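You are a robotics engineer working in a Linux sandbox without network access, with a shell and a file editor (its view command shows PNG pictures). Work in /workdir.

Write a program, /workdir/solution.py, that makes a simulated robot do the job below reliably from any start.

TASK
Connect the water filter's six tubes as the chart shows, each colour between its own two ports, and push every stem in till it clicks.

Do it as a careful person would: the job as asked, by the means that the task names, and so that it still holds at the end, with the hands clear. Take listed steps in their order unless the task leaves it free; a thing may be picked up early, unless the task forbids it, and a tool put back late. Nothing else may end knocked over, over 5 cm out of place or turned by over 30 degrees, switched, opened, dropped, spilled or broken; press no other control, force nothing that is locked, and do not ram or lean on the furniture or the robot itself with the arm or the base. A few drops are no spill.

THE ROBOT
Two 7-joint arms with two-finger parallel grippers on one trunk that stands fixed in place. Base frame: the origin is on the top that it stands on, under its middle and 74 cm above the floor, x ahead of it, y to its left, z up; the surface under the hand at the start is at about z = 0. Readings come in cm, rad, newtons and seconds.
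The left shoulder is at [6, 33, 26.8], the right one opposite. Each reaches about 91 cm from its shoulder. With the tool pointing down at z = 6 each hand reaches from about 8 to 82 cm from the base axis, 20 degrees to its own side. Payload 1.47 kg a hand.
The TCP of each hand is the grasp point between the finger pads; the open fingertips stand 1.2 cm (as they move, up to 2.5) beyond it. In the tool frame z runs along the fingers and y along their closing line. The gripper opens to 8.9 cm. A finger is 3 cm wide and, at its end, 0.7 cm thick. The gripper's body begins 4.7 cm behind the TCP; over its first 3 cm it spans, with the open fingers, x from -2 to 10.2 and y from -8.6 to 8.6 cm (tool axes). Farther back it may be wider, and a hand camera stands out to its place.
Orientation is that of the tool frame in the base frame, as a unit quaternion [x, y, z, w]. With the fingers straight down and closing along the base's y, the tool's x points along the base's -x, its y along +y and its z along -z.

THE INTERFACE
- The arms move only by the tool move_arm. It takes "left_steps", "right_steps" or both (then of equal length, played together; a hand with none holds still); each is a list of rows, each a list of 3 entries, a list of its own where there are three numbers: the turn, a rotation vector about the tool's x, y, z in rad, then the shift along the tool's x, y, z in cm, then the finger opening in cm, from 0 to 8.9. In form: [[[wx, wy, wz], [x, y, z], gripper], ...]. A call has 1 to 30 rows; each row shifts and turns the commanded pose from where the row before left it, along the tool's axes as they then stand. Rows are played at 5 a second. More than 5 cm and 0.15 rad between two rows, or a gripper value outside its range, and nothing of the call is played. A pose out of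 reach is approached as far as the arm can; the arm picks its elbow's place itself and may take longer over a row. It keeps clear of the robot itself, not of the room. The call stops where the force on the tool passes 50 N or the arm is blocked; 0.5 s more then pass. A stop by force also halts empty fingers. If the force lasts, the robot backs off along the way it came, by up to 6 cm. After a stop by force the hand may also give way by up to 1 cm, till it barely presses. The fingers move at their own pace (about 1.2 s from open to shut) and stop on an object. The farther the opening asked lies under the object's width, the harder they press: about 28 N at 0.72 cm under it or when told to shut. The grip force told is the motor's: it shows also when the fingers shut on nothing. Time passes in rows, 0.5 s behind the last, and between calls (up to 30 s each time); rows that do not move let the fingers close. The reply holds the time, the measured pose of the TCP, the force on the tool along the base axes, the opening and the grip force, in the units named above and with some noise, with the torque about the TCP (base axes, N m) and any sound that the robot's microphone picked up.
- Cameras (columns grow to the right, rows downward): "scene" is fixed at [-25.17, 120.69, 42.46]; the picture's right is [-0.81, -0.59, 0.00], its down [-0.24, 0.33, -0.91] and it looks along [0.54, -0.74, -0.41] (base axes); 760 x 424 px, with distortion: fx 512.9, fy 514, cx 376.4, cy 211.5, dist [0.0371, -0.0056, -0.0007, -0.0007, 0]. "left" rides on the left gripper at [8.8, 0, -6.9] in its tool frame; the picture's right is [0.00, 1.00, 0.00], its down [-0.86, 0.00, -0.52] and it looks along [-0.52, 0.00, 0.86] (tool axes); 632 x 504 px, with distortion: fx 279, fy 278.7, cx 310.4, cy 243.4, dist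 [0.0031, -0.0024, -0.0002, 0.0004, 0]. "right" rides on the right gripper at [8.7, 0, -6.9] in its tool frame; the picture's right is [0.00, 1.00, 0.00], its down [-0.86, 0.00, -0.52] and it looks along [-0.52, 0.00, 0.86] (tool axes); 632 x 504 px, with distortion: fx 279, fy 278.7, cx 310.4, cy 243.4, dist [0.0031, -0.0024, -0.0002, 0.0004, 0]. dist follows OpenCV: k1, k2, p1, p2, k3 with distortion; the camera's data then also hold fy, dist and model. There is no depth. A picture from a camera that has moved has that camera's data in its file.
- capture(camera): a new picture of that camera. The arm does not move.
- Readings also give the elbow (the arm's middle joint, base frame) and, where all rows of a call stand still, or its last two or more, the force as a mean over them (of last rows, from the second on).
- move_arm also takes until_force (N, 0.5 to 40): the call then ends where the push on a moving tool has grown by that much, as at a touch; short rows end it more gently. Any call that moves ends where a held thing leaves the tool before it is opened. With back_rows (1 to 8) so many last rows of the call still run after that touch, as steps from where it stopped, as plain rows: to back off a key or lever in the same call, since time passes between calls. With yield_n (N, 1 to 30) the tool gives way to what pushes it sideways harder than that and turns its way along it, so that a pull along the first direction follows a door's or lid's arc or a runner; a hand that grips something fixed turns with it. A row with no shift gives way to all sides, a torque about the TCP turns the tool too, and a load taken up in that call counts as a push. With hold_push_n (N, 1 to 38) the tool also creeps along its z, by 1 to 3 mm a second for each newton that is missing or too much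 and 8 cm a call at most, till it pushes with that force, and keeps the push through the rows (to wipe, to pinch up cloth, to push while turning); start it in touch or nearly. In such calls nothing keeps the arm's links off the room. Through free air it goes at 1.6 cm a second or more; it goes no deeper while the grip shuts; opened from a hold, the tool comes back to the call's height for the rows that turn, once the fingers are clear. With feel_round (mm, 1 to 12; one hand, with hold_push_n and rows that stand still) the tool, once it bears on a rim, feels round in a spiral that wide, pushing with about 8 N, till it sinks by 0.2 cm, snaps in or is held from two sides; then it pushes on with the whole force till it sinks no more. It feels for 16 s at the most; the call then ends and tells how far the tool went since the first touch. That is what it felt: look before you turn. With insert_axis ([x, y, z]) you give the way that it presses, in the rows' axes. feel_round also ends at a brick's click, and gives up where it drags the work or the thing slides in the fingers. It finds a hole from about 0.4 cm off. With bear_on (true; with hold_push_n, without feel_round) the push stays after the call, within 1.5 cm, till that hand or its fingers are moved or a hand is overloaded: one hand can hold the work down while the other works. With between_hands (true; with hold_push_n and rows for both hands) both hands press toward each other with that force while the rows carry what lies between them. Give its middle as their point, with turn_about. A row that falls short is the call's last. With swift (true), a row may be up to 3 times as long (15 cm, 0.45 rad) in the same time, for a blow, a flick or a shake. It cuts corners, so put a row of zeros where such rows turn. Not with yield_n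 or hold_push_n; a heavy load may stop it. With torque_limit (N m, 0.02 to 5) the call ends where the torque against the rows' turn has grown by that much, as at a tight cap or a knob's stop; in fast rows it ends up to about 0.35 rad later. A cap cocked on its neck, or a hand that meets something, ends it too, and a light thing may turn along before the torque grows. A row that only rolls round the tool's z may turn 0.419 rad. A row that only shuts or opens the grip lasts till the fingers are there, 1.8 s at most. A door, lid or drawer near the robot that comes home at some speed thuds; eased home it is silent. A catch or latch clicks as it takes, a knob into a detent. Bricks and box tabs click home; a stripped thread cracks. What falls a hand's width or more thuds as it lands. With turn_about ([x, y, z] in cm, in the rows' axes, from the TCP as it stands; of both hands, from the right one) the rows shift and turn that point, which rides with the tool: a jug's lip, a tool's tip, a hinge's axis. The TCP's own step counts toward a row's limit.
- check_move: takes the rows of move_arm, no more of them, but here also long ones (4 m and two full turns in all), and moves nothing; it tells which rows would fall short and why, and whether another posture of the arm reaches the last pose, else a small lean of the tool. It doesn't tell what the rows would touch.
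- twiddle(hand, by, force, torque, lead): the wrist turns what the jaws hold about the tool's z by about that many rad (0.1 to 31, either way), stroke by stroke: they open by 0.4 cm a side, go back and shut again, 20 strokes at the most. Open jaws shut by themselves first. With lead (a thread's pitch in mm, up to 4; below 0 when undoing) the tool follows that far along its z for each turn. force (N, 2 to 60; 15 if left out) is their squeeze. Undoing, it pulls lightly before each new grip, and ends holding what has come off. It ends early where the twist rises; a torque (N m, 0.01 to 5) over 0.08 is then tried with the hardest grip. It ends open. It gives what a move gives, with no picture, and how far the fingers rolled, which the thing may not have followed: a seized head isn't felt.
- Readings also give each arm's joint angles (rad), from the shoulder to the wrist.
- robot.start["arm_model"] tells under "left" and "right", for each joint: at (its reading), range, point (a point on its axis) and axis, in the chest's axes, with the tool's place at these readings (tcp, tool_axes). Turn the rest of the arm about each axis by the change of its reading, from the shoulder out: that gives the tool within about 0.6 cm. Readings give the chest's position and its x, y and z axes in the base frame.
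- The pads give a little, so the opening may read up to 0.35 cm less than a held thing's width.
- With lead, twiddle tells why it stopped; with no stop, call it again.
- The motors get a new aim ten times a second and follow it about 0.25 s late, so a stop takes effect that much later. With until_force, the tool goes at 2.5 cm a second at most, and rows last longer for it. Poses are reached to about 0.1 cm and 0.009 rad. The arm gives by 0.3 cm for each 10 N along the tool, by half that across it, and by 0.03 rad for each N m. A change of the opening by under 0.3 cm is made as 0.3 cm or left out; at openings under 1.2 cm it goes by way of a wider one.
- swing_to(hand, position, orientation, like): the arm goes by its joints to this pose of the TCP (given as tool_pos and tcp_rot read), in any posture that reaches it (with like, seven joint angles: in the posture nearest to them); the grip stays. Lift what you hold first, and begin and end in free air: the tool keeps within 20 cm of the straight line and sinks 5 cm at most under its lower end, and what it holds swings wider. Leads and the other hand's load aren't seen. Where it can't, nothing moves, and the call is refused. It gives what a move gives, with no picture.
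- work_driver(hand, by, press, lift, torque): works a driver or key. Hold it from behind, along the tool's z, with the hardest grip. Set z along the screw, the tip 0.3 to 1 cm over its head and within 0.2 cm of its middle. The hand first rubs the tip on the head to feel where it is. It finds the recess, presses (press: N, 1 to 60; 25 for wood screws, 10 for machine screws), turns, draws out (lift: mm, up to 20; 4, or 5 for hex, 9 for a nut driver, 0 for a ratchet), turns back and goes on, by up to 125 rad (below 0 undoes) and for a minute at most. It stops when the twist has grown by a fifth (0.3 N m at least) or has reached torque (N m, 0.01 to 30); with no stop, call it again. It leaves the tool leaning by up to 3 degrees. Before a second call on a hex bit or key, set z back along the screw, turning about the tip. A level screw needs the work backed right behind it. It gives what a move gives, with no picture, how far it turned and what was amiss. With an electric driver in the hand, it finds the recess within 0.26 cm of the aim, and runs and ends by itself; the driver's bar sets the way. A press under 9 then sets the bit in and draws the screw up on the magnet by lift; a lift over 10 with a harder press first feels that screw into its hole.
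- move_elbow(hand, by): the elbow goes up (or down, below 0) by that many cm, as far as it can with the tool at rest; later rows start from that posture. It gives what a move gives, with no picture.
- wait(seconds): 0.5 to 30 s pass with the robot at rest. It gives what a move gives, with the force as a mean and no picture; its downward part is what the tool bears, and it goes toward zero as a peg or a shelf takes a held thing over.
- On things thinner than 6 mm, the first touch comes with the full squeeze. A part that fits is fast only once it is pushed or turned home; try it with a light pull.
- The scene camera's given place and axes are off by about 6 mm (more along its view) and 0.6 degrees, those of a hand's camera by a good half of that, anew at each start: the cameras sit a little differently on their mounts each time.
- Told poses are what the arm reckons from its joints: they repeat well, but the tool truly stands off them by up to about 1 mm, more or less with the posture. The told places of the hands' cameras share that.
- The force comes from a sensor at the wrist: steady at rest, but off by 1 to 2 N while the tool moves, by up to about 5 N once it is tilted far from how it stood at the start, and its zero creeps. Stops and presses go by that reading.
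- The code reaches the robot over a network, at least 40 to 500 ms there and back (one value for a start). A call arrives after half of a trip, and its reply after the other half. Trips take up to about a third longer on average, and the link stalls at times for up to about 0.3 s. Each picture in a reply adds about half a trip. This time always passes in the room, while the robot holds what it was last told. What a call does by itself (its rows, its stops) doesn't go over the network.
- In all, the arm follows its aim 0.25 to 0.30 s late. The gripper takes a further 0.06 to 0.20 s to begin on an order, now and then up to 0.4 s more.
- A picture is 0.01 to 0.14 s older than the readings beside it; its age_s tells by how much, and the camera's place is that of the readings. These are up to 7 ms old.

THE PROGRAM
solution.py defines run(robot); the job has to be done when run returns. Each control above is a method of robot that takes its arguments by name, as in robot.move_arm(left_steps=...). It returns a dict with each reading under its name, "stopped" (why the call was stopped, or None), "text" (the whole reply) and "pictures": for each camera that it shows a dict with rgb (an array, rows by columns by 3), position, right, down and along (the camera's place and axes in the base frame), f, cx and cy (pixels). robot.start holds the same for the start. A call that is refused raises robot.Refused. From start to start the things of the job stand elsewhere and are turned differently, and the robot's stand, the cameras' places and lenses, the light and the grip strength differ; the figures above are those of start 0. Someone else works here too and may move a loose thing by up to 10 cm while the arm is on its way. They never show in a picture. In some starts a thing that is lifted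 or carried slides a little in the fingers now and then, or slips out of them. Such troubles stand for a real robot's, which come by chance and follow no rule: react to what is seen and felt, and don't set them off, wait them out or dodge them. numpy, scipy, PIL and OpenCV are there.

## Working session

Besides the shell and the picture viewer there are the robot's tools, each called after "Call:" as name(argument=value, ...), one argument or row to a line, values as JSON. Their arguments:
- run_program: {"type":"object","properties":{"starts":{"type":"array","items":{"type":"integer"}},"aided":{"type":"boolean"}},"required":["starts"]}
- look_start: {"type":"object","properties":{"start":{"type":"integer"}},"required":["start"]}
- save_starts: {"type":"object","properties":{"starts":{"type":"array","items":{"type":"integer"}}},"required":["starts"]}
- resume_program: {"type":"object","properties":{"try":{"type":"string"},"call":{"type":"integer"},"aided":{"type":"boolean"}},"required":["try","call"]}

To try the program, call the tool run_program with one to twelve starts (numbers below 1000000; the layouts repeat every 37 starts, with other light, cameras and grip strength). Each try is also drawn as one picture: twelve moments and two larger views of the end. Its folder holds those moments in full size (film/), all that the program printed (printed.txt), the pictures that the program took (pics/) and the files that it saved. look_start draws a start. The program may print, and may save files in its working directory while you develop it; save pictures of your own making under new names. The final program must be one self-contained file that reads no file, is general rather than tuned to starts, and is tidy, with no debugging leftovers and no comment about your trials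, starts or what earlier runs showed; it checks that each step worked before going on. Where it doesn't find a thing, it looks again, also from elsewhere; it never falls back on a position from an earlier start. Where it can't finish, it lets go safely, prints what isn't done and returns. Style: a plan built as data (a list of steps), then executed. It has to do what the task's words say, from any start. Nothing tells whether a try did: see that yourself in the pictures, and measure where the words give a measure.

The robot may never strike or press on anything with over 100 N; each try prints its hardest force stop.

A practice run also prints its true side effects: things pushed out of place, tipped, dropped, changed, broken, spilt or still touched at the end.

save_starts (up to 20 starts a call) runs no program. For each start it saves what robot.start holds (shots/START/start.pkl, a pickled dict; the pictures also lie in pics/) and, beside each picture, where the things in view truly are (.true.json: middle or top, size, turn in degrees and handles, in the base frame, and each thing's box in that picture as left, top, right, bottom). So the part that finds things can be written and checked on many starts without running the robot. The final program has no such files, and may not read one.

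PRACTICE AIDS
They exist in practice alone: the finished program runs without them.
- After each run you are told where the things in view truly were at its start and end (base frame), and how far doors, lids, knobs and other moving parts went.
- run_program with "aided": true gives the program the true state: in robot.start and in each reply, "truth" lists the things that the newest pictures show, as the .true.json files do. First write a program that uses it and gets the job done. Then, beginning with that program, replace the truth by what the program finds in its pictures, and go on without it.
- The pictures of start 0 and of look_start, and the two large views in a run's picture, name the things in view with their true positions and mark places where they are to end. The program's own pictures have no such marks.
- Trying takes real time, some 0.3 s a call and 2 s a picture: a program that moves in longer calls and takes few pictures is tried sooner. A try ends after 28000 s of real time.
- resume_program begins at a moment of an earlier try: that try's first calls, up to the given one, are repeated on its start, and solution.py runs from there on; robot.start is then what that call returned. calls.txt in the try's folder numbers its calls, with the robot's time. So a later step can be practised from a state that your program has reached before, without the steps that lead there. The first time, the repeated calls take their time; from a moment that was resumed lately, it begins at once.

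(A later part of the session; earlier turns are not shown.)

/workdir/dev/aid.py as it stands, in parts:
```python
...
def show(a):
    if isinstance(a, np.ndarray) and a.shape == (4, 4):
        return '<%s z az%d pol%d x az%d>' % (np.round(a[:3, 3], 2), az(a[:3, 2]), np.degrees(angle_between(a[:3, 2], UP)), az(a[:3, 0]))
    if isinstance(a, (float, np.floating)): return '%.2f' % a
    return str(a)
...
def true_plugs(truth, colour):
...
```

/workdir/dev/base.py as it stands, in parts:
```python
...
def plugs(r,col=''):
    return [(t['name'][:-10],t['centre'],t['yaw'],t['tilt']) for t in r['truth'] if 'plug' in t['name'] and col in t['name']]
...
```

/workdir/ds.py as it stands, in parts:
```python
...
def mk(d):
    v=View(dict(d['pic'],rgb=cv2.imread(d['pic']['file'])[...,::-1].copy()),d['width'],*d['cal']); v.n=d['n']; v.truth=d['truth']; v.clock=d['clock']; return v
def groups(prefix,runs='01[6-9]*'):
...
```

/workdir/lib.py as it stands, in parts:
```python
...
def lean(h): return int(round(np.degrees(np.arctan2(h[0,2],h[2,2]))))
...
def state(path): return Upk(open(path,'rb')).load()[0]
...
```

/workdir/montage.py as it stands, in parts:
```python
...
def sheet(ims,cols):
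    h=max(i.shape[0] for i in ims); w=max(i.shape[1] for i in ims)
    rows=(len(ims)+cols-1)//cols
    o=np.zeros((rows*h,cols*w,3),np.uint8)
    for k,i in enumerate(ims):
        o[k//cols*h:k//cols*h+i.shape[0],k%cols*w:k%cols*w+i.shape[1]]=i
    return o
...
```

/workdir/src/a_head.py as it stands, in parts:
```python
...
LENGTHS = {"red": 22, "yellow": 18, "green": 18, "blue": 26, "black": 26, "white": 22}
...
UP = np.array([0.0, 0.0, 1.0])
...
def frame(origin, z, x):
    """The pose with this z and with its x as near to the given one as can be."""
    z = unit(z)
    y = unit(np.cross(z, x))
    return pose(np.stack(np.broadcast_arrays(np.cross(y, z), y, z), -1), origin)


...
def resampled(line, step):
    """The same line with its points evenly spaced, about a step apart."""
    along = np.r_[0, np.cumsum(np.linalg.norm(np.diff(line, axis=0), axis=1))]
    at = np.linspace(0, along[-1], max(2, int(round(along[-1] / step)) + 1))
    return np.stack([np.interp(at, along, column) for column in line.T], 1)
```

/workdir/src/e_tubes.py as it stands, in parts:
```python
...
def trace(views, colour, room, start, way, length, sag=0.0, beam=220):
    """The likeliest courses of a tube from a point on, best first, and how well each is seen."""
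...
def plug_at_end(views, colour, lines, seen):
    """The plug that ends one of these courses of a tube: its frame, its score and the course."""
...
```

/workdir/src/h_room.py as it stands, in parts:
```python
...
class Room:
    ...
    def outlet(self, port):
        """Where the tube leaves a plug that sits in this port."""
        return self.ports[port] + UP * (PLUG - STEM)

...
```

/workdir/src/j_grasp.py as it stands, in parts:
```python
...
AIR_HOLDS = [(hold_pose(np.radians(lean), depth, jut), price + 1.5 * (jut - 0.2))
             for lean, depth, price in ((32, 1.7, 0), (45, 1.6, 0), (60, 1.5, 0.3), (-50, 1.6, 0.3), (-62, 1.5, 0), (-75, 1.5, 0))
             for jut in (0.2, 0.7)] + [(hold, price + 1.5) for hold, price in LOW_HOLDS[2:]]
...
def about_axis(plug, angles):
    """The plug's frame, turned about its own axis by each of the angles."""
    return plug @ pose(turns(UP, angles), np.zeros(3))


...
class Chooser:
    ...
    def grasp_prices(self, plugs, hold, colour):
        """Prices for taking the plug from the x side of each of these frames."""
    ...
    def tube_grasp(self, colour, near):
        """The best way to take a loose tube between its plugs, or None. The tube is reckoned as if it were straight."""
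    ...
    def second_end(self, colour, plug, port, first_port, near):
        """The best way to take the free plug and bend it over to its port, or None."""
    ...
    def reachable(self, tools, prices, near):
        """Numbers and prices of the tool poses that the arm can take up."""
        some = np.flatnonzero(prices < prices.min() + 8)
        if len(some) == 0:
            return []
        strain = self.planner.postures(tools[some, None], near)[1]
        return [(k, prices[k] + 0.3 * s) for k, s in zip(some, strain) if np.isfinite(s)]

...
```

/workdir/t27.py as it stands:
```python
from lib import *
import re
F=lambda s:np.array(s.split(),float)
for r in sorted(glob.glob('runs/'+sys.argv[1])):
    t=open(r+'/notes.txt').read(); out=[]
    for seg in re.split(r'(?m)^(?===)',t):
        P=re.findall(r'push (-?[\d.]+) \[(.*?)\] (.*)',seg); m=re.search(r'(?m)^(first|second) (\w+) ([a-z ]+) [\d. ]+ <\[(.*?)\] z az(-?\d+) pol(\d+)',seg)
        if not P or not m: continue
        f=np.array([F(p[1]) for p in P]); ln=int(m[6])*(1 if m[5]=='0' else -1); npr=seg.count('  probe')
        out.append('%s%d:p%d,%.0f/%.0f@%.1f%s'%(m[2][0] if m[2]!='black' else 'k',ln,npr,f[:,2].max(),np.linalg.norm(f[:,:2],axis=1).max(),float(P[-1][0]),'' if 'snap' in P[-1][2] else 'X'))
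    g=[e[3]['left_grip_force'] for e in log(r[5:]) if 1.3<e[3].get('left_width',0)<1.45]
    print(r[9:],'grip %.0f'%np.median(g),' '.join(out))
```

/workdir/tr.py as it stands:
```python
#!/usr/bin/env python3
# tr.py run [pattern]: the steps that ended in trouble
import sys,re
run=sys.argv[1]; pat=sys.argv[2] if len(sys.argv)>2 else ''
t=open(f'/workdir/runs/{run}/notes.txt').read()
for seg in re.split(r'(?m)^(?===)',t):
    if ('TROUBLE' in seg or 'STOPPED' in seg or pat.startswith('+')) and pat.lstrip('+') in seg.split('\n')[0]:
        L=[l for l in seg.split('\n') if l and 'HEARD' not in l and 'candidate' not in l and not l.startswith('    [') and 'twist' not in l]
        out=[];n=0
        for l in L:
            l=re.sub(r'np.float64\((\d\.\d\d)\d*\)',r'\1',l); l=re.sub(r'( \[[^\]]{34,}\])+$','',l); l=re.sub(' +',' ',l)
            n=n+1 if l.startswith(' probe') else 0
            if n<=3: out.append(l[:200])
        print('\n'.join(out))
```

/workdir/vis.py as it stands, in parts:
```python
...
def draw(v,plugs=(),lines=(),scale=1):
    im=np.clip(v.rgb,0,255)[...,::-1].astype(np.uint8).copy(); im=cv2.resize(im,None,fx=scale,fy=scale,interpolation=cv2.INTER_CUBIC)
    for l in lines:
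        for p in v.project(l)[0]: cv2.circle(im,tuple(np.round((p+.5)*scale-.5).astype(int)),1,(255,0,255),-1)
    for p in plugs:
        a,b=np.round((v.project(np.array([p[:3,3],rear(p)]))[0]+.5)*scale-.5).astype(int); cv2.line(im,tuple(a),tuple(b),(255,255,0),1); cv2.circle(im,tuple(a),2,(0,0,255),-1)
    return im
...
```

Call:
run_program(
  starts=[31,21,2,4,6,8,11,12,14,15,17,18],
  aided=true,
)

```text
start 31: the program ran to its end; ended at 1036 s after 691 calls; force stops 0; side effects: none; picture: runs/018_start31/film.png
truly, at the start (base frame, cm): red tube middle [22.8, 82.0, 0.5]; red stem plug middle [10.1, 82.9, 0.7], turned 86.0 degrees; red stem plug middle [35.5, 81.0, 0.7], turned 87.0 degrees; yellow tube middle [31.2, 7.4, 0.5]; yellow stem plug middle [20.5, 7.3, 0.7], turned 90.0 degrees; yellow stem plug middle [41.9, 7.5, 0.7], turned 90.0 degrees; green tube middle [34.9, 77.0, 1.5]; green stem plug middle [31.4, 66.9, 1.9], turned -17.0 degrees; green stem plug middle [39.1, 86.8, 0.7], turned -11.0 degrees; blue tube middle [41.9, 21.6, 0.4]; blue stem plug middle [27.2, 21.0, 0.7], turned 94.0 degrees; blue stem plug middle [56.6, 21.4, 0.7], turned 89.0 degrees; black tube middle [26.4, 76.8, 0.4]; black stem plug middle [11.7, 76.8, 0.7], turned 90.0 degrees; black stem plug middle [41.1, 76.7, 0.7], turned 90.0 degrees; white tube middle [23.1, 12.2, 0.4]
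truly, at the end (base frame, cm): red tube middle [28.4, 64.2, 12.9]; red stem plug middle [34.2, 68.5, 6.8], turned -17.0 degrees; red stem plug middle [22.6, 60.5, 6.8], turned -134.0 degrees; yellow tube middle [39.9, 57.3, 12.6]; yellow stem plug middle [39.8, 53.0, 6.8], turned -168.0 degrees; yellow stem plug middle [39.8, 60.5, 6.8], turned -161.0 degrees; green tube middle [22.4, 48.9, 12.5]; green stem plug middle [22.6, 53.0, 6.8], turned -101.0 degrees; green stem plug middle [22.6, 44.2, 6.8], turned 106.0 degrees; blue tube middle [31.2, 38.8, 13.2]; blue stem plug middle [39.8, 42.1, 6.8], turned -33.0 degrees; blue stem plug middle [22.6, 35.4, 6.8], turned -13.0 degrees; black tube middle [38.4, 36.9, 13.1]; black stem plug middle [39.8, 46.3, 6.8], turned -19.0 degrees; black stem plug middle [37.2, 27.5, 6.8], turned -3.0 degrees; white tube middle [33.5, 31.4, 12.7]
filled 12 clock 1036.2 []

start 21: the program ran to its end; ended at 1151 s after 742 calls; force stops 0; side effects: none; picture: runs/018_start21/film.png
truly, at the start (base frame, cm): red tube middle [43.0, 86.1, 0.9]; red stem plug middle [30.5, 87.5, 1.3], turned 80.0 degrees; red stem plug middle [55.7, 85.9, 0.7], turned 91.0 degrees; yellow tube middle [35.2, 7.9, 0.5]; yellow stem plug middle [24.6, 6.4, 0.7], turned 98.0 degrees; yellow stem plug middle [45.8, 9.4, 0.7], turned 98.0 degrees; green tube middle [34.2, 87.9, 0.5]; green stem plug middle [23.6, 85.9, 0.7], turned 100.0 degrees; green stem plug middle [44.7, 89.8, 0.7], turned 100.0 degrees; blue tube middle [39.2, 20.0, 0.4]; blue stem plug middle [24.5, 20.2, 0.7], turned 89.0 degrees; blue stem plug middle [53.9, 19.8, 0.7], turned 89.0 degrees; black tube middle [28.0, 81.0, 0.5]; black stem plug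 middle [14.9, 74.4, 0.7], turned 115.0 degrees; black stem plug middle [40.8, 88.1, 1.3], turned 120.0 degrees; white tube middle [21.8, 17.0, 0.4]
truly, at the end (base frame, cm): red tube middle [28.4, 64.2, 12.9]; red stem plug middle [34.2, 68.5, 6.8], turned -19.0 degrees; red stem plug middle [22.6, 60.5, 6.8], turned -119.0 degrees; yellow tube middle [39.9, 57.1, 12.7]; yellow stem plug middle [39.8, 53.0, 6.8], turned -168.0 degrees; yellow stem plug middle [39.8, 60.5, 6.8], turned -163.0 degrees; green tube middle [22.7, 48.5, 12.5]; green stem plug middle [22.6, 53.0, 6.8], turned 149.0 degrees; green stem plug middle [22.6, 44.2, 6.8], turned -143.0 degrees; blue tube middle [31.1, 38.8, 13.2]; blue stem plug middle [39.8, 42.1, 6.8], turned -33.0 degrees; blue stem plug middle [22.6, 35.4, 6.8], turned 4.0 degrees; black tube middle [38.5, 36.8, 13.1]; black stem plug middle [37.2, 27.5, 6.8], turned 161.0 degrees; black stem plug middle [39.8, 46.3, 6.8], turned 172.0 degrees; white tube middle [33.5, 31.3, 12.8]
filled 12 clock 1150.9 []

start 2: the program ran to its end; ended at 1074 s after 711 calls; force stops 0; side effects: none; picture: runs/018_start2/film.png
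truly, at the start (base frame, cm): red tube middle [22.8, 77.4, 0.4]; red stem plug middle [10.2, 75.5, 0.7], turned 99.0 degrees; red stem plug middle [35.3, 79.4, 0.7], turned 99.0 degrees; yellow tube middle [23.9, 13.2, 0.9]; yellow stem plug middle [33.4, 8.3, 0.7], turned -117.0 degrees; green tube middle [21.0, 86.4, 0.5]; green stem plug middle [10.6, 83.8, 0.7], turned 104.0 degrees; green stem plug middle [31.4, 88.9, 0.7], turned 104.0 degrees; blue tube middle [28.3, 21.0, 0.4]; blue stem plug middle [13.6, 21.4, 0.7], turned 88.0 degrees; blue stem plug middle [43.0, 20.5, 0.7], turned 88.0 degrees; black tube middle [32.3, 80.4, 0.4]; black stem plug middle [17.6, 81.2, 0.7], turned 87.0 degrees; black stem plug middle [47.0, 79.6, 0.7], turned 87.0 degrees; white tube middle [20.2, 12.5, 0.4]; white stem plug middle [7.6, 11.0, 0.7], turned 97.0 degrees
truly, at the end (base frame, cm): red tube middle [28.3, 64.2, 12.9]; red stem plug middle [34.2, 68.5, 6.8], turned -31.0 degrees; red stem plug middle [22.6, 60.5, 6.8], turned -121.0 degrees; yellow tube middle [39.6, 57.2, 12.7]; yellow stem plug middle [39.8, 53.0, 6.8], turned -61.0 degrees; yellow stem plug middle [39.8, 60.5, 6.8], turned 89.0 degrees; green tube middle [22.6, 48.5, 12.5]; green stem plug middle [22.6, 53.0, 6.8], turned 165.0 degrees; green stem plug middle [22.6, 44.2, 6.8], turned -151.0 degrees; blue tube middle [31.1, 38.6, 13.3]; blue stem plug middle [39.7, 42.1, 6.8], turned -31.0 degrees; blue stem plug middle [22.6, 35.4, 6.8], turned -80.0 degrees; black tube middle [38.4, 36.9, 13.1]; black stem plug middle [39.8, 46.3, 6.8], turned -17.0 degrees; black stem plug middle [37.2, 27.5, 6.8], turned -5.0 degrees; white tube middle [33.5, 31.4, 12.7]
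filled 12 clock 1074.3 []

start 4: the program ran to its end; ended at 1007 s after 654 calls; force stops 0; side effects: none; picture: runs/018_start4/film.png
truly, at the start (base frame, cm): red tube middle [48.0, 82.0, 0.4]; red stem plug middle [35.4, 80.0, 0.7], turned 99.0 degrees; red stem plug middle [60.5, 84.1, 0.7], turned 99.0 degrees; yellow tube middle [37.6, 11.0, 0.5]; yellow stem plug middle [26.9, 10.1, 0.7], turned 95.0 degrees; yellow stem plug middle [48.3, 11.8, 0.7], turned 94.0 degrees; green tube middle [38.9, 86.7, 0.5]; green stem plug middle [28.4, 88.8, 0.7], turned 79.0 degrees; green stem plug middle [49.4, 84.7, 0.7], turned 79.0 degrees; blue tube middle [31.5, 19.4, 0.4]; blue stem plug middle [16.8, 19.3, 0.7], turned 90.0 degrees; blue stem plug middle [46.2, 19.4, 0.7], turned 90.0 degrees; black tube middle [26.9, 77.8, 0.4]; black stem plug middle [12.2, 78.4, 0.7], turned 88.0 degrees; black stem plug middle [41.5, 77.3, 0.7], turned 88.0 degrees; white tube middle [24.8, 15.0, 0.4]
truly, at the end (base frame, cm): red tube middle [33.4, 64.2, 12.9]; red stem plug middle [39.2, 68.5, 6.8], turned -21.0 degrees; red stem plug middle [27.6, 60.5, 6.8], turned -122.0 degrees; yellow tube middle [44.8, 57.2, 12.7]; yellow stem plug middle [44.8, 53.0, 6.8], turned -167.0 degrees; yellow stem plug middle [44.8, 60.5, 6.8], turned -165.0 degrees; green tube middle [27.7, 48.4, 12.5]; green stem plug middle [27.6, 44.2, 6.8], turned 47.0 degrees; green stem plug middle [27.6, 53.0, 6.8], turned -46.0 degrees; blue tube middle [36.1, 38.5, 13.3]; blue stem plug middle [44.8, 42.1, 6.8], turned -45.0 degrees; blue stem plug middle [27.6, 35.4, 6.8], turned -104.0 degrees; black tube middle [43.5, 36.9, 13.1]; black stem plug middle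 [44.8, 46.3, 6.8], turned -15.0 degrees; black stem plug middle [42.2, 27.5, 6.8], turned -16.0 degrees; white tube middle [38.4, 31.4, 12.5]
filled 12 clock 1006.9 []

start 6: the program ran to its end; ended at 1107 s after 670 calls; force stops 0; side effects: none; picture: runs/018_start6/film.png
truly, at the start (base frame, cm): red tube middle [25.0, 81.7, 0.4]; red stem plug middle [12.4, 83.1, 0.7], turned 84.0 degrees; red stem plug middle [37.7, 80.3, 0.7], turned 84.0 degrees; yellow tube middle [26.5, 7.9, 0.5]; yellow stem plug middle [15.8, 8.3, 0.7], turned 88.0 degrees; yellow stem plug middle [37.2, 7.5, 0.7], turned 88.0 degrees; green tube middle [26.6, 85.8, 0.5]; green stem plug middle [15.9, 86.7, 0.7], turned 85.0 degrees; green stem plug middle [37.2, 84.9, 0.7], turned 85.0 degrees; blue tube middle [23.8, 17.7, 0.4]; blue stem plug middle [38.5, 18.3, 0.7], turned 93.0 degrees; black tube middle [21.2, 74.9, 0.4]; black stem plug middle [6.5, 74.2, 0.7], turned 93.0 degrees; black stem plug middle [35.9, 75.6, 0.7], turned 93.0 degrees; white tube middle [40.3, 17.4, 0.4]; white stem plug middle [27.7, 15.7, 0.7], turned 98.0 degrees
truly, at the end (base frame, cm): red tube middle [28.4, 64.3, 12.9]; red stem plug middle [34.2, 68.5, 6.8], turned 89.0 degrees; red stem plug middle [22.6, 60.5, 6.8], turned -122.0 degrees; yellow tube middle [39.8, 57.4, 12.6]; yellow stem plug middle [39.8, 53.1, 6.8], turned -171.0 degrees; yellow stem plug middle [39.8, 60.6, 6.8], turned -168.0 degrees; green tube middle [22.7, 48.6, 12.5]; green stem plug middle [22.6, 44.2, 6.8], turned 30.0 degrees; green stem plug middle [22.6, 53.0, 6.8], turned -15.0 degrees; blue tube middle [31.2, 38.5, 13.2]; blue stem plug middle [39.8, 42.1, 6.8], turned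 -38.0 degrees; blue stem plug middle [22.6, 35.4, 6.8], turned -116.0 degrees; black tube middle [38.5, 36.9, 13.1]; black stem plug middle [39.8, 46.3, 6.8], turned -8.0 degrees; black stem plug middle [37.2, 27.5, 6.8], turned -21.0 degrees; white tube middle [33.5, 31.4, 12.7]
filled 12 clock 1106.7 []

start 8: the program ran to its end; ended at 1040 s after 694 calls; force stops 0; side effects: none; picture: runs/018_start8/film.png
truly, at the start (base frame, cm): red tube middle [25.5, 81.5, 0.4]; red stem plug middle [12.9, 83.4, 0.7], turned 82.0 degrees; red stem plug middle [38.1, 79.6, 0.7], turned 82.0 degrees; yellow tube middle [21.0, 15.1, 0.5]; yellow stem plug middle [31.6, 14.1, 0.7], turned 86.0 degrees; green tube middle [39.4, 83.9, 0.5]; green stem plug middle [28.7, 84.1, 0.7], turned 88.0 degrees; green stem plug middle [50.1, 83.6, 0.7], turned 88.0 degrees; blue tube middle [41.3, 19.2, 0.4]; blue stem plug middle [26.6, 20.2, 0.7], turned 86.0 degrees; blue stem plug middle [56.0, 18.2, 0.7], turned 86.0 degrees; black tube middle [38.2, 75.6, 0.4]; black stem plug middle [23.7, 77.8, 0.7], turned 81.0 degrees; black stem plug middle [52.8, 73.8, 0.7], turned 84.0 degrees; white tube middle [36.1, 11.6, 0.4]; white stem plug middle [24.3, 6.9, 0.7], turned 112.0 degrees
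truly, at the end (base frame, cm): red tube middle [28.4, 64.2, 12.9]; red stem plug middle [34.2, 68.5, 6.8], turned -23.0 degrees; red stem plug middle [22.6, 60.5, 6.8], turned -120.0 degrees; yellow tube middle [39.8, 57.1, 12.7]; yellow stem plug middle [39.8, 53.0, 6.8], turned -158.0 degrees; yellow stem plug middle [39.8, 60.5, 6.8], turned 177.0 degrees; green tube middle [22.7, 48.6, 12.5]; green stem plug middle [22.6, 53.0, 6.8], turned 160.0 degrees; green stem plug middle [22.6, 44.2, 6.8], turned -150.0 degrees; blue tube middle [31.1, 38.8, 13.3]; blue stem plug middle [39.8, 42.1, 6.8], turned -27.0 degrees; blue stem plug middle [22.6, 35.4, 6.8], turned -16.0 degrees; black tube middle [38.4, 36.9, 13.1]; black stem plug middle [37.2, 27.5, 6.8], turned 175.0 degrees; black stem plug middle [39.8, 46.3, 6.8], turned 159.0 degrees; white tube middle [33.5, 31.3, 12.8]
filled 12 clock 1040.2 ['blue/membrane pure: the tube is not in the fingers as it should be']

start 11: the program ran to its end; ended at 1113 s after 701 calls; force stops 0; side effects: none; picture: runs/018_start11/film.png
truly, at the start (base frame, cm): red tube middle [42.5, 75.3, 0.7]; red stem plug middle [30.3, 78.9, 1.4], turned 74.0 degrees; red stem plug middle [54.6, 71.6, 0.7], turned 73.0 degrees; yellow tube middle [20.6, 6.9, 0.5]; yellow stem plug middle [31.3, 8.2, 0.7], turned 97.0 degrees; green tube middle [38.1, 87.1, 0.5]; green stem plug middle [27.5, 88.5, 0.7], turned 83.0 degrees; green stem plug middle [48.7, 85.8, 0.7], turned 83.0 degrees; blue tube middle [44.8, 20.6, 0.4]; blue stem plug middle [30.2, 19.3, 0.7], turned 95.0 degrees; blue stem plug middle [59.5, 21.9, 0.7], turned 95.0 degrees; black tube middle [33.8, 78.5, 0.4]; black stem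 plug middle [19.2, 76.7, 0.7], turned 97.0 degrees; black stem plug middle [48.4, 80.3, 0.7], turned 97.0 degrees; white tube middle [39.8, 15.3, 0.4]; white stem plug middle [27.1, 14.3, 0.7], turned 95.0 degrees
truly, at the end (base frame, cm): red tube middle [28.4, 64.2, 12.9]; red stem plug middle [34.2, 68.5, 6.8], turned -18.0 degrees; red stem plug middle [22.6, 60.5, 6.8], turned -120.0 degrees; yellow tube middle [39.8, 57.1, 12.7]; yellow stem plug middle [39.8, 53.1, 6.8], turned -170.0 degrees; yellow stem plug middle [39.8, 60.5, 6.8], turned -164.0 degrees; green tube middle [22.7, 48.6, 12.5]; green stem plug middle [22.6, 53.0, 6.8], turned 166.0 degrees; green stem plug middle [22.6, 44.2, 6.8], turned -150.0 degrees; blue tube middle [31.1, 38.7, 13.3]; blue stem plug middle [39.8, 42.1, 6.8], turned -31.0 degrees; blue stem plug middle [22.6, 35.4, 6.8], turned -30.0 degrees; black tube middle [38.5, 36.9, 13.1]; black stem plug middle [37.2, 27.5, 6.8], turned 171.0 degrees; black stem plug middle [39.8, 46.3, 6.8], turned 165.0 degrees; white tube middle [33.5, 31.3, 12.7]
filled 12 clock 1112.9 []

start 12: the program ran to its end; ended at 1234 s after 678 calls; force stops 0; side effects: none; picture: runs/018_start12/film.png
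truly, at the start (base frame, cm): red tube middle [25.5, 81.3, 0.4]; red stem plug middle [12.8, 81.6, 0.7], turned 89.0 degrees; red stem plug middle [38.2, 81.0, 0.7], turned 89.0 degrees; yellow tube middle [36.1, 13.5, 0.8]; yellow stem plug middle [25.9, 16.9, 0.7], turned -109.0 degrees; yellow stem plug middle [46.1, 9.8, 0.7], turned -110.0 degrees; green tube middle [23.4, 86.4, 0.5]; green stem plug middle [12.7, 87.0, 0.7], turned 87.0 degrees; green stem plug middle [34.1, 85.8, 0.7], turned 87.0 degrees; blue tube middle [37.2, 20.1, 0.4]; blue stem plug middle [22.6, 18.7, 0.7], turned 95.0 degrees; blue stem plug middle [51.9, 21.5, 0.7], turned 96.0 degrees; black tube middle [38.4, 77.1, 0.4]; black stem plug middle [23.8, 78.5, 0.7], turned 85.0 degrees; black stem plug middle [53.0, 75.8, 0.7], turned 85.0 degrees; white tube middle [33.9, 11.3, 0.4]
truly, at the end (base frame, cm): red tube middle [28.4, 64.3, 12.9]; red stem plug middle [34.2, 68.5, 6.8], turned -26.0 degrees; red stem plug middle [22.6, 60.5, 6.8], turned -120.0 degrees; yellow tube middle [39.6, 57.2, 12.7]; yellow stem plug middle [39.8, 53.0, 6.8], turned -60.0 degrees; yellow stem plug middle [39.8, 60.5, 6.8], turned 84.0 degrees; green tube middle [22.7, 48.6, 12.5]; green stem plug middle [22.6, 44.2, 6.8], turned 30.0 degrees; green stem plug middle [22.6, 53.0, 6.8], turned -16.0 degrees; blue tube middle [31.1, 38.8, 13.3]; blue stem plug middle [39.8, 42.1, 6.8], turned -33.0 degrees; blue stem plug middle [22.6, 35.4, 6.8], turned -12.0 degrees; black tube middle [38.5, 36.8, 13.1]; black stem plug middle [37.2, 27.5, 6.8], turned 168.0 degrees; black stem plug middle [39.8, 46.3, 6.8], turned 165.0 degrees; white tube middle [33.5, 31.5, 12.7]
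filled 12 clock 1233.4 []

start 14: the program ran to its end; ended at 1282 s after 757 calls; force stops 0; side effects: none; picture: runs/018_start14/film.png
truly, at the start (base frame, cm): red tube middle [22.7, 77.7, 0.4]; red stem plug middle [10.8, 73.1, 0.7], turned 111.0 degrees; red stem plug middle [34.5, 82.3, 0.7], turned 111.0 degrees; yellow tube middle [37.1, 9.2, 0.5]; yellow stem plug middle [26.6, 11.0, 0.7], turned 80.0 degrees; yellow stem plug middle [47.7, 7.3, 0.7], turned 80.0 degrees; green tube middle [38.7, 88.8, 0.5]; green stem plug middle [28.1, 90.0, 0.7], turned 84.0 degrees; green stem plug middle [49.4, 87.7, 0.7], turned 84.0 degrees; blue tube middle [38.1, 17.5, 0.4]; blue stem plug middle [23.4, 19.0, 0.7], turned 85.0 degrees; blue stem plug middle [52.6, 15.4, 0.7], turned 81.0 degrees; black tube middle [36.5, 80.9, 0.8]; black stem plug middle [22.0, 83.1, 0.7], turned 73.0 degrees; black stem plug middle [51.2, 80.5, 0.7], turned 91.0 degrees; white tube middle [27.5, 12.7, 0.4]
truly, at the end (base frame, cm): red tube middle [28.4, 64.3, 12.9]; red stem plug middle [34.2, 68.5, 6.8], turned -30.0 degrees; red stem plug middle [22.6, 60.5, 6.8], turned -119.0 degrees; yellow tube middle [39.8, 57.3, 12.6]; yellow stem plug middle [39.8, 53.0, 6.8], turned -169.0 degrees; yellow stem plug middle [39.8, 60.5, 6.8], turned -174.0 degrees; green tube middle [22.7, 48.6, 12.5]; green stem plug middle [22.6, 53.0, 6.8], turned 167.0 degrees; green stem plug middle [22.6, 44.2, 6.8], turned -150.0 degrees; blue tube middle [31.2, 38.6, 13.3]; blue stem plug middle [39.8, 42.1, 6.8], turned -34.0 degrees; blue stem plug middle [22.6, 35.4, 6.8], turned -68.0 degrees; black tube middle [38.7, 36.7, 13.1]; black stem plug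 middle [37.2, 27.5, 6.8], turned 94.0 degrees; black stem plug middle [39.8, 46.3, 6.8], turned -120.0 degrees; white tube middle [33.5, 31.4, 12.7]
filled 12 clock 1281.4 ['blue/polisher in: there is no way to take the free plug', 'blue/polisher in: there is no way to take the free plug', 'blue/polisher in: there is no way to take the free plug', 'blue/polisher in: there is no way to take the free plug', 'blue/polisher in: there is no way to take the free plug']

start 15: the program ran to its end; ended at 1070 s after 643 calls; force stops 0; side effects: none; picture: runs/018_start15/film.png
truly, at the start (base frame, cm): red tube middle [20.4, 73.8, 0.4]; red stem plug middle [7.7, 73.0, 0.7], turned 96.0 degrees; red stem plug middle [33.0, 74.0, 0.7], turned 89.0 degrees; yellow tube middle [40.4, 9.1, 0.5]; yellow stem plug middle [29.8, 10.9, 0.7], turned 80.0 degrees; yellow stem plug middle [50.9, 7.3, 0.7], turned 80.0 degrees; green tube middle [38.0, 86.3, 0.5]; green stem plug middle [27.4, 87.8, 0.7], turned 82.0 degrees; green stem plug middle [48.6, 84.7, 0.7], turned 82.0 degrees; blue tube middle [25.3, 19.5, 0.4]; blue stem plug middle [40.0, 19.8, 0.7], turned 91.0 degrees; black tube middle [32.0, 81.7, 0.4]; black stem plug middle [17.4, 82.7, 0.7], turned 86.0 degrees; black stem plug middle [46.7, 80.6, 0.7], turned 85.0 degrees; white tube middle [31.7, 13.4, 0.4]; white stem plug middle [19.3, 16.3, 0.7], turned 77.0 degrees
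truly, at the end (base frame, cm): red tube middle [28.3, 64.2, 12.9]; red stem plug middle [22.6, 60.5, 6.8], turned 57.0 degrees; red stem plug middle [34.2, 68.5, 6.8], turned 156.0 degrees; yellow tube middle [39.8, 57.2, 12.7]; yellow stem plug middle [39.8, 53.1, 6.8], turned -168.0 degrees; yellow stem plug middle [39.8, 60.5, 6.8], turned -172.0 degrees; green tube middle [22.6, 48.6, 12.5]; green stem plug middle [22.6, 53.0, 6.8], turned 171.0 degrees; green stem plug middle [22.6, 44.2, 6.8], turned -152.0 degrees; blue tube middle [31.2, 38.5, 13.2]; blue stem plug middle [39.8, 42.1, 6.8], turned -33.0 degrees; blue stem plug middle [22.6, 35.4, 6.8], turned -110.0 degrees; black tube middle [38.5, 36.9, 13.1]; black stem plug middle [37.2, 27.5, 6.8], turned 166.0 degrees; black stem plug middle [39.8, 46.3, 6.8], turned 169.0 degrees; white tube middle [33.5, 31.2, 12.7]
filled 12 clock 1069.7 []

start 17: the program ran to its end; ended at 1292 s after 789 calls; force stops 0; side effects: none; picture: runs/018_start17/film.png
truly, at the start (base frame, cm): red tube middle [23.9, 84.5, 0.6]; red stem plug middle [11.5, 81.8, 0.7], turned 102.0 degrees; red stem plug middle [36.3, 87.2, 1.4], turned 101.0 degrees; yellow tube middle [35.8, 8.0, 0.5]; yellow stem plug middle [25.3, 9.7, 0.7], turned 81.0 degrees; yellow stem plug middle [46.4, 6.3, 0.7], turned 81.0 degrees; green tube middle [32.9, 87.4, 0.5]; green stem plug middle [22.5, 89.7, 0.7], turned 78.0 degrees; green stem plug middle [43.4, 85.3, 0.7], turned 78.0 degrees; blue tube middle [28.1, 17.7, 0.8]; blue stem plug middle [13.7, 20.3, 0.7], turned 82.0 degrees; blue stem plug middle [42.4, 14.1, 0.7], turned 73.0 degrees; black tube middle [31.4, 79.0, 0.4]; black stem plug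 middle [16.8, 77.6, 0.7], turned 96.0 degrees; black stem plug middle [46.1, 80.3, 0.7], turned 95.0 degrees; white tube middle [38.9, 18.2, 0.4]
truly, at the end (base frame, cm): red tube middle [28.4, 64.3, 12.9]; red stem plug middle [34.2, 68.5, 6.8], turned -31.0 degrees; red stem plug middle [22.6, 60.5, 6.8], turned -116.0 degrees; yellow tube middle [39.8, 57.2, 12.7]; yellow stem plug middle [39.8, 53.1, 6.8], turned -169.0 degrees; yellow stem plug middle [39.8, 60.6, 6.8], turned -168.0 degrees; green tube middle [22.7, 48.5, 12.5]; green stem plug middle [22.6, 53.0, 6.8], turned 156.0 degrees; green stem plug middle [22.6, 44.2, 6.8], turned -139.0 degrees; blue tube middle [31.1, 38.8, 13.1]; blue stem plug middle [39.7, 42.1, 6.8], turned 158.0 degrees; blue stem plug middle [22.6, 35.4, 6.8], turned 163.0 degrees; black tube middle [38.4, 36.9, 13.1]; black stem plug middle [39.8, 46.3, 6.8], turned -17.0 degrees; black stem plug middle [37.2, 27.5, 6.8], turned -8.0 degrees; white tube middle [33.5, 31.5, 12.7]
filled 12 clock 1291.7 ['black/membrane waste: the tube is not in the fingers as it should be']

start 18: the program ran to its end; ended at 1074 s after 669 calls; force stops 0; side effects: none; picture: runs/018_start18/film.png
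truly, at the start (base frame, cm): red tube middle [21.8, 78.6, 0.4]; red stem plug middle [9.5, 75.5, 0.7], turned 104.0 degrees; red stem plug middle [34.1, 81.7, 0.7], turned 104.0 degrees; yellow tube middle [25.9, 9.2, 0.5]; yellow stem plug middle [36.6, 8.8, 0.7], turned 88.0 degrees; green tube middle [25.2, 84.9, 0.5]; green stem plug middle [15.2, 81.2, 0.7], turned 110.0 degrees; green stem plug middle [35.3, 88.6, 0.7], turned 110.0 degrees; blue tube middle [29.1, 20.7, 0.4]; blue stem plug middle [14.4, 21.8, 0.7], turned 86.0 degrees; blue stem plug middle [43.7, 19.7, 0.7], turned 86.0 degrees; black tube middle [37.8, 77.6, 0.4]; black stem plug middle [23.2, 76.0, 0.7], turned 96.0 degrees; black stem plug middle [52.4, 79.2, 0.7], turned 96.0 degrees; white tube middle [41.0, 12.7, 0.4]; white stem plug middle [28.5, 14.7, 0.7], turned 81.0 degrees
truly, at the end (base frame, cm): red tube middle [28.4, 64.2, 12.9]; red stem plug middle [22.6, 60.5, 6.8], turned 60.0 degrees; red stem plug middle [34.2, 68.5, 6.8], turned 158.0 degrees; yellow tube middle [39.8, 57.4, 12.6]; yellow stem plug middle [39.8, 53.1, 6.8], turned -167.0 degrees; yellow stem plug middle [39.8, 60.6, 6.8], turned -162.0 degrees; green tube middle [22.7, 48.6, 12.5]; green stem plug middle [22.6, 53.0, 6.8], turned 172.0 degrees; green stem plug middle [22.6, 44.2, 6.8], turned -151.0 degrees; blue tube middle [31.1, 38.7, 13.3]; blue stem plug middle [39.7, 42.1, 6.8], turned -30.0 degrees; blue stem plug middle [22.6, 35.4, 6.8], turned -42.0 degrees; black tube middle [38.4, 36.9, 13.2]; black stem plug middle [39.8, 46.3, 6.8], turned -16.0 degrees; black stem plug middle [37.2, 27.6, 6.8], turned -10.0 degrees; white tube middle [33.5, 31.3, 12.8]
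filled 12 clock 1073.5 ['yellow/carbon in: the tube is not in the fingers as it should be']
```

```bash
cd /workdir; export OMP_NUM_THREADS=1 OPENBLAS_NUM_THREADS=1; python3 tr.py 018_start14 "+blue polisher" | cut -c1-220 | head -50; python3 t27.py '018*'
```

```text
== plug_in blue polisher in membrane pure at call 268 clock 454.20 real 1230.59
 free blue <[23.16 25.87 6.91] z az-138 pol131 x az131> 0.40 [0.47 0.47] 1 56.77
 free blue <[22.99 25.6 6.76] z az-137 pol129 x az133> 0.43 [0.44 0.43 0.69] 1 29.49
TROUBLE 278 there is no way to take the free plug
== plug_in blue polisher in membrane pure at call 280 clock 483.20 real 1295.41
 free blue <[22.48 25.97 4.56] z az-147 pol145 x az123> 0.36 [0.48 0.2 ] 0 57.48
 free blue <[22.92 26.02 6.14] z az-139 pol133 x az128> 0.38 [0.47 0.2 0.6 ] 1 27.93
TROUBLE 291 there is no way to take the free plug
== plug_in blue polisher in membrane pure at call 293 clock 513.80 real 1363.26
 free blue <[22.38 25.97 4.67] z az-139 pol131 x az131> 0.38 [0.49 0.2 ] 0 57.38
 free blue <[22.95 25.96 6.19] z az-138 pol131 x az132> 0.39 [0.48 0.2 0.6 ] 1 27.89
TROUBLE 304 there is no way to take the free plug
== plug_in blue polisher in membrane pure at call 306 clock 544.60 real 1421.43
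 free blue <[22.52 25.99 5.01] z az-140 pol131 x az130> 0.36 [0.49 0.2 ] 0 57.05
 free blue <[22.97 25.99 6.17] z az-138 pol133 x az128> 0.38 [0.47 0.2 0.62] 1 28.01
TROUBLE 317 there is no way to take the free plug
== plug_in blue polisher in membrane pure at call 656 clock 1116.30 real 2993.08
 free blue <[22.5 25.96 4.57] z az-147 pol144 x az122> 0.35 [0.49 0.2 ] 0 57.52
 free blue <[22.92 25.96 6.21] z az-139 pol132 x az132> 0.35 [0.48 0.2 0.6 ] 1 27.75
TROUBLE 667 there is no way to take the free plug
== plug_in blue polisher in membrane pure at call 669 clock 1147.10 real 3051.36
 free blue <[22.85 26.02 6.11] z az-141 pol132 x az129> 0.35 [0.49 0.2 ] 0 56.02
 free blue <[22.95 25.99 6.38] z az-140 pol133 x az129> 0.36 [0.48 0.2 0.62] 1 28.25
second blue polisher in 8.70 <[0.91 0. 5.01] z az0 pol34 x az0> <[22.95 25.99 6.38] z az-140 pol133 x az140> <[22.68 35.48 4.68] z az-168 pol180 x az135>
 across <[23.02 25.45 7.02] z az-135 pol127 x az142> 0.59 drift 0.01 0.15
 last look <[23.01 25.45 6.99] z az-134 pol126 x az142> 0.69 0.65 [0.63 0.44 0.6 ] moved [-0.11 -0.38 -0.04]
 width 1.40
 TRUE in hand tip [-0.04 0.08 0.02] ang [0.33 0.88] w 1.40
 held 0.00 TRUE in hand tip [-0.01 0.01 0.1 ] ang [-0.36 0.82] w 1.40
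 probe [-0.04 -0.08 -0. ] -> [-0.04 -0.05 -0.53] [-1. 0.2 2.8]
 push 0.63 [-0.23 -0.51 4.05] 1.40
 push 0.73 [-0.15 -0.29 3.75] 1.40
 push 0.99 [-2.09 0.07 6.2 ] 1.40
 push 1.03 [-0.22 -0.24 7.99] 1.40
 push 1.11 [-2.65 -0.01 11.16] 1.40
 push 1.12 [-0.46 -0.37 11.81] 1.40
 push 1.39 [-0.23 1.07 12.01] 1.40
 push 1.57 [-2.98 1.41 12.6 ] snap 1.40
 more 1.59 [-0.36 0.9 15.15]
 more 1.59 [ 0.04 0.95 18.43]
 more 1.62 [-3.03 1.4 23.93]
start11 grip 28 g34:p1,13/2@1.7 g-62:p3,12/1@1.6 w34:p1,21/2@1.8 w-62:p1,16/1@1.7 b34:p1,15/2@1.7 b34:p1,18/3@1.6 y26:p1,21/4@1.7 y-75:p1,11/2@1.7 k26:p1,12/2@1.8 k32:p1,14/2@1.8 r26:p1,13/3@1.7 r32:p1,22/3@1.8
start12 grip 28 g34:p2,21/3@1.5 g-62:p3,16/2@1.6 w34:p2,11/3@1.5 w45:p3,19/3@1.6 b34:p3,18/3@1.5 b32:p1,11/2@1.4 y34:p1,16/3@1.5 y-75:p1,10/2@1.5 k26:p1,11/3@1.7 k32:p1,9/1@1.5 r26:p1,12/3@1.6 r32:p1,20/2@1.5
start14 grip 28 g34:p1,13/2@1.7 g-62:p1,9/1@1.5 w26:p3,12/3@1.6 w-62:p3,11/2@1.5 b34:p5,14/2@1.6 y26:p1,15/3@1.5 y-75:p2,17/3@1.6 k26:p1,16/3@1.5 k32:p1,10/3@1.6 r26:p1,23/5@1.7 r32:p1,13/3@1.6 b34:p1,13/3@1.6
start15 grip 28 g34:p1,16/2@1.7 g-62:p3,23/2@1.6 w34:p1,9/1@1.9 w32:p1,9/2@1.7 b34:p1,10/2@1.8 b32:p1,16/2@1.7 y26:p1,19/4@1.8 y-75:p1,19/2@1.6 k26:p1,13/3@1.7 k32:p1,9/3@1.6 r34:p1,11/3@1.8 r32:p1,13/2@1.8
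start17 grip 28 g34:p3,17/3@1.6 g-62:p1,16/2@1.6 w34:p1,13/2@1.6 w-62:p1,15/2@1.5 b34:p20,27/2@1.6 b32:p4,21/3@1.4 y26:p1,13/4@1.6 y-75:p1,22/3@1.7 k26:p1,9/2@1.5 k32:p1,10/3@1.6 r26:p1,23/4@1.7 r32:p1,18/2@1.6
start18 grip 28 g34:p1,19/2@1.6 g-62:p1,21/3@1.5 w26:p1,22/3@1.6 w-62:p1,10/2@1.7 b34:p1,11/2@1.7 b32:p1,13/2@1.7 y34:p2,15/3@1.7 y-75:p1,24/3@1.7 k26:p1,14/2@1.7 k32:p6,12/2@1.6 r26:p1,15/3@1.6 r32:p1,13/2@1.5
start2 grip 28 g34:p5,14/3@1.5 g-62:p4,33/3@1.7 w26:p1,11/3@1.5 w45:p1,17/3@1.5 b34:p3,18/3@1.6 b-50:p1,9/2@1.6 y34:p3,14/3@1.5 y-75:p6,26/2@1.6 k26:p1,9/2@1.5 k32:p1,9/2@1.4 r26:p1,13/2@1.8 r32:p1,13/2@1.6
start21 grip 28 g34:p4,14/3@1.5 g-62:p1,12/2@1.6 w26:p1,17/2@1.5 w-62:p3,17/2@1.4 b34:p3,17/3@1.6 b32:p1,13/2@1.5 y34:p1,13/4@1.5 y-75:p1,13/2@1.6 k26:p1,17/3@1.7 k45:p1,9/2@1.6 r26:p1,14/4@1.5 r32:p1,20/3@1.6
start31 grip 28 g34:p1,18/3@1.7 g-62:p1,13/2@1.7 w26:p1,15/3@1.7 w-62:p1,14/3@1.4 b34:p1,13/2@1.8 b34:p1,11/2@1.6 y26:p1,16/4@1.6 y-75:p1,11/2@1.6 k26:p1,12/3@1.8 k32:p1,14/3@1.8 r26:p1,16/3@1.6 r32:p1,21/2@1.6
start4 grip 28 g34:p1,21/4@1.8 g-62:p1,30/3@1.6 w26:p1,9/2@1.6 w45:p1,23/4@1.7 b26:p2,18/2@1.6 b32:p1,12/2@1.7 y26:p1,14/3@1.6 y-75:p1,15/2@1.6 k26:p1,14/3@1.6 k32:p1,11/2@1.8 r34:p1,17/3@1.6 r32:p1,13/1@1.5
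start6 grip 28 g34:p2,11/2@1.6 g-62:p1,17/2@1.4 w34:p1,19/2@1.5 w-62:p3,13/3@1.5 b34:p3,14/2@1.6 b32:p1,10/2@1.6 y34:p5,17/4@1.5 y-75:p1,10/3@1.4 k26:p5,11/2@1.5 k32:p1,12/2@1.6 r34:p1,19/3@1.6 r32:p1,19/3@1.4
start8 grip 28 g34:p1,17/2@1.8 g-62:p1,21/2@1.5 w26:p1,18/3@1.7 w-62:p1,19/3@1.6 b34:p1,18/2@1.8 b32:p1,20/3@1.6 y26:p2,15/4@1.6 y-75:p1,14/2@1.6 k26:p4,13/3@1.6 k32:p2,10/2@1.7 r26:p1,12/3@1.6 r32:p1,21/3@1.7
```

View /workdir/runs/018_start14/film.png

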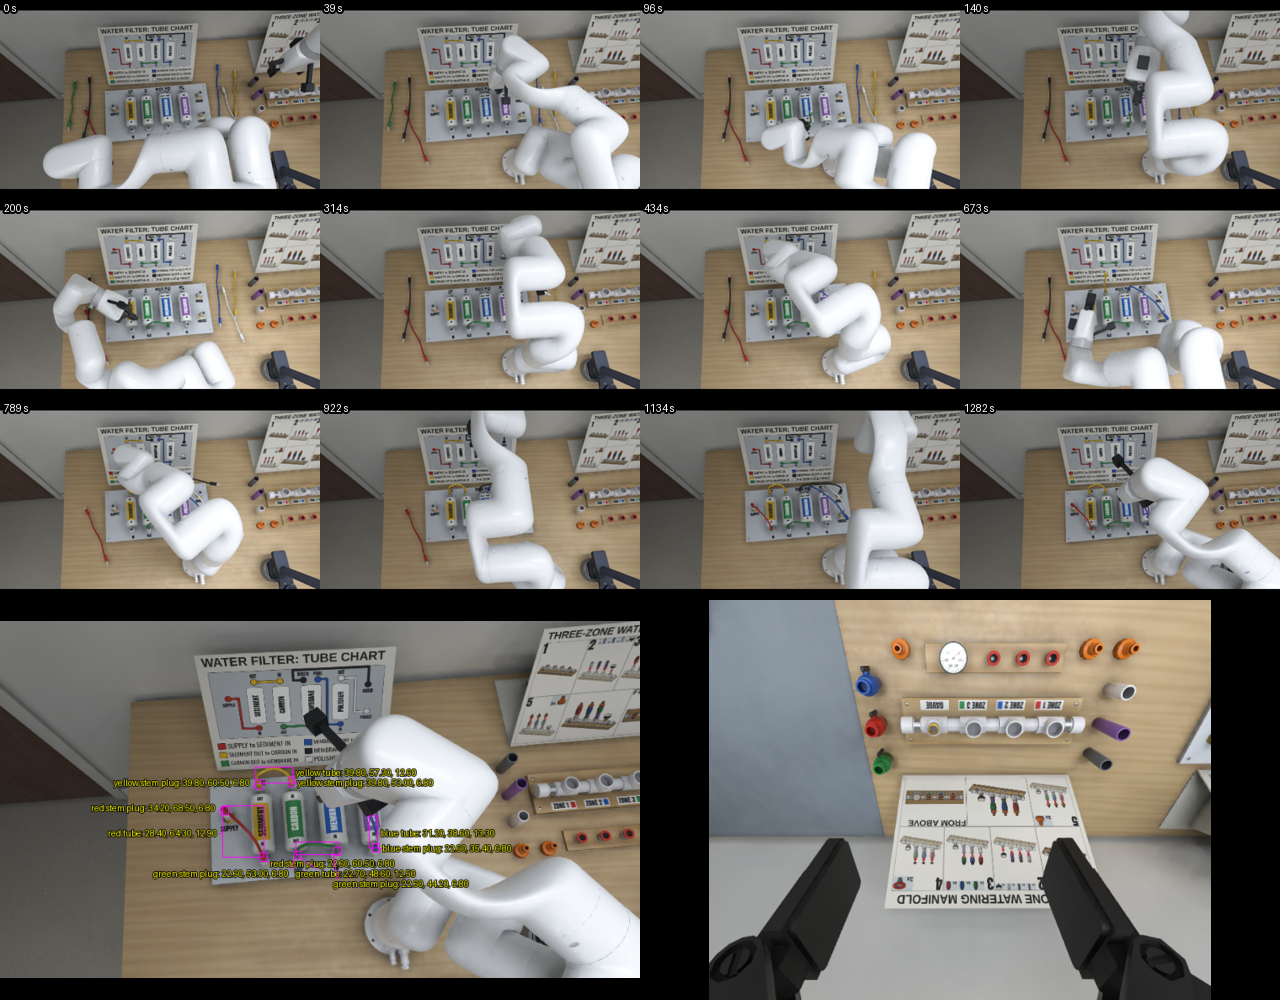

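```bash
cd /workdir; export OMP_NUM_THREADS=1 OPENBLAS_NUM_THREADS=1; ls runs/018_start14/state*.pkl | tr '\n' ' '; cat > t43.py <<'E'
from ds import *
job=state('runs/018_start14/state268.pkl'); C=job.chooser; room=job.room
g=[g for g in groups('find_free blue','018_start14')][0]; V=[mk(d) for d in g['views'][:3]]; c='blue'; port='membrane pure'
lines,seen=trace(V,c,room,room.outlet(port),UP,LENGTHS[c]+1.6); plug,score,line,sn=plug_at_end(V,c,lines,seen); room.tubes[c]=resampled(line,.5)
print(show(plug),[show(p) for p in true_plugs(V[-1].truth,c)]); print(line[::3])
angles=np.radians(np.arange(0,360,15)); frames=about_axis(frame(plug[:3,3],plug[:3,2],UP+1e-3),angles)
for hold,pr in AIR_HOLDS:
    p=C.grasp_prices(frames,hold,c); r=C.reachable(frames@np.linalg.inv(hold),p,job.arm.joints)
    print(lean(hold),[(int(k*15),round(float(x),1)) for k,x in enumerate(p) if np.isfinite(x)],'->',[(int(k*15),round(float(x),1)) for k,x in r])
print(C.second_end(c,plug,'polisher in',port,job.arm.joints))
w=C.tube_grasp(c,job.arm.joints); print(w.price,show(w.hold),show(w.plugs[1]@np.linalg.inv(w.hold)))
cv2.imwrite('v/a.png',sheet([draw(v,[plug],[line]) for v in V],3))
E
python3 t43.py
```

```text
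runs/018_start14/state119.pkl runs/018_start14/state163.pkl runs/018_start14/state2.pkl runs/018_start14/state221.pkl runs/018_start14/state23.pkl runs/018_start14/state268.pkl runs/018_start14/state280.pkl runs/018_start14/state293.pkl runs/018_start14/state306.pkl runs/018_start14/state319.pkl runs/018_start14/state361.pkl runs/018_start14/state424.pkl runs/018_start14/state471.pkl runs/018_start14/state528.pkl runs/018_start14/state574.pkl runs/018_start14/state63.pkl runs/018_start14/state634.pkl runs/018_start14/state644.pkl runs/018_start14/state653.pkl runs/018_start14/state656.pkl runs/018_start14/state669.pkl runs/018_start14/state732.pkl runs/018_start14/state744.pkl runs/018_start14/state754.pkl runs/018_start14/state757.pkl <[22.99 25.6   6.76] z az-137 pol129 x az133> ['<[39.78 42.07  4.6 ] z az-124 pol179 x az-90>', '<[22.97 25.47  6.96] z az-135 pol127 x az135>']
[[39.88 42.18  9.08]
 [39.23 41.48 11.85]
 [37.58 40.36 13.95]
 [35.79 38.32 15.11]
 [33.86 36.12 15.25]
 [31.92 34.06 14.42]
 [30.24 31.89 13.34]
 [28.22 30.2  12.01]
 [26.29 28.78 10.29]
 [25.45 27.92  9.58]
 [23.6  26.18  7.46]]
32 [(30, 1.5), (45, 0.0), (60, 0.6)] -> [(30, 2.0)]
32 [(30, 3.8), (45, 0.8)] -> [(30, 4.3), (45, 1.5)]
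45 [(30, 0.1), (45, 0.0), (60, 0.0)] -> [(30, 0.9)]
45 [(30, 1.8), (45, 0.2), (60, 0.0)] -> [(30, 2.5)]
60 [(30, 0.5), (45, 0.0), (60, 0.0)] -> []
60 [(30, 2.8), (45, 0.6), (60, 0.0)] -> []
-50 [(30, 0.3), (45, 0.0), (60, 0.1)] -> [(30, 1.0), (60, 0.9)]
-50 [(30, 2.1), (45, 0.4), (60, 0.0)] -> [(30, 2.8), (45, 1.2), (60, 0.7)]
-62 [(30, 0.6), (45, 0.0), (60, 0.0)] -> []
-62 [(30, 3.0), (45, 0.8), (60, 0.0)] -> []
-75 [(30, 1.3), (45, 0.0), (60, 0.0)] -> []
-75 [(30, 3.9), (45, 1.4), (60, 0.1)] -> []
34 [(0, 0.0), (15, 0.0), (30, 0.0), (45, 0.0), (60, 0.0), (75, 0.0), (345, 0.5)] -> [(15, 0.6), (30, 0.6), (345, 0.7)]
34 [(0, 0.1), (15, 0.0), (30, 0.0), (45, 0.0), (60, 0.0), (75, 0.0)] -> [(15, 0.6), (30, 0.6), (75, 0.6)]
None
3.5064048667764802 <[9.  0.  2.1] z az0 pol90 x az0> <[36.01 38.58 17.19] z az-131 pol166 x az49>
```

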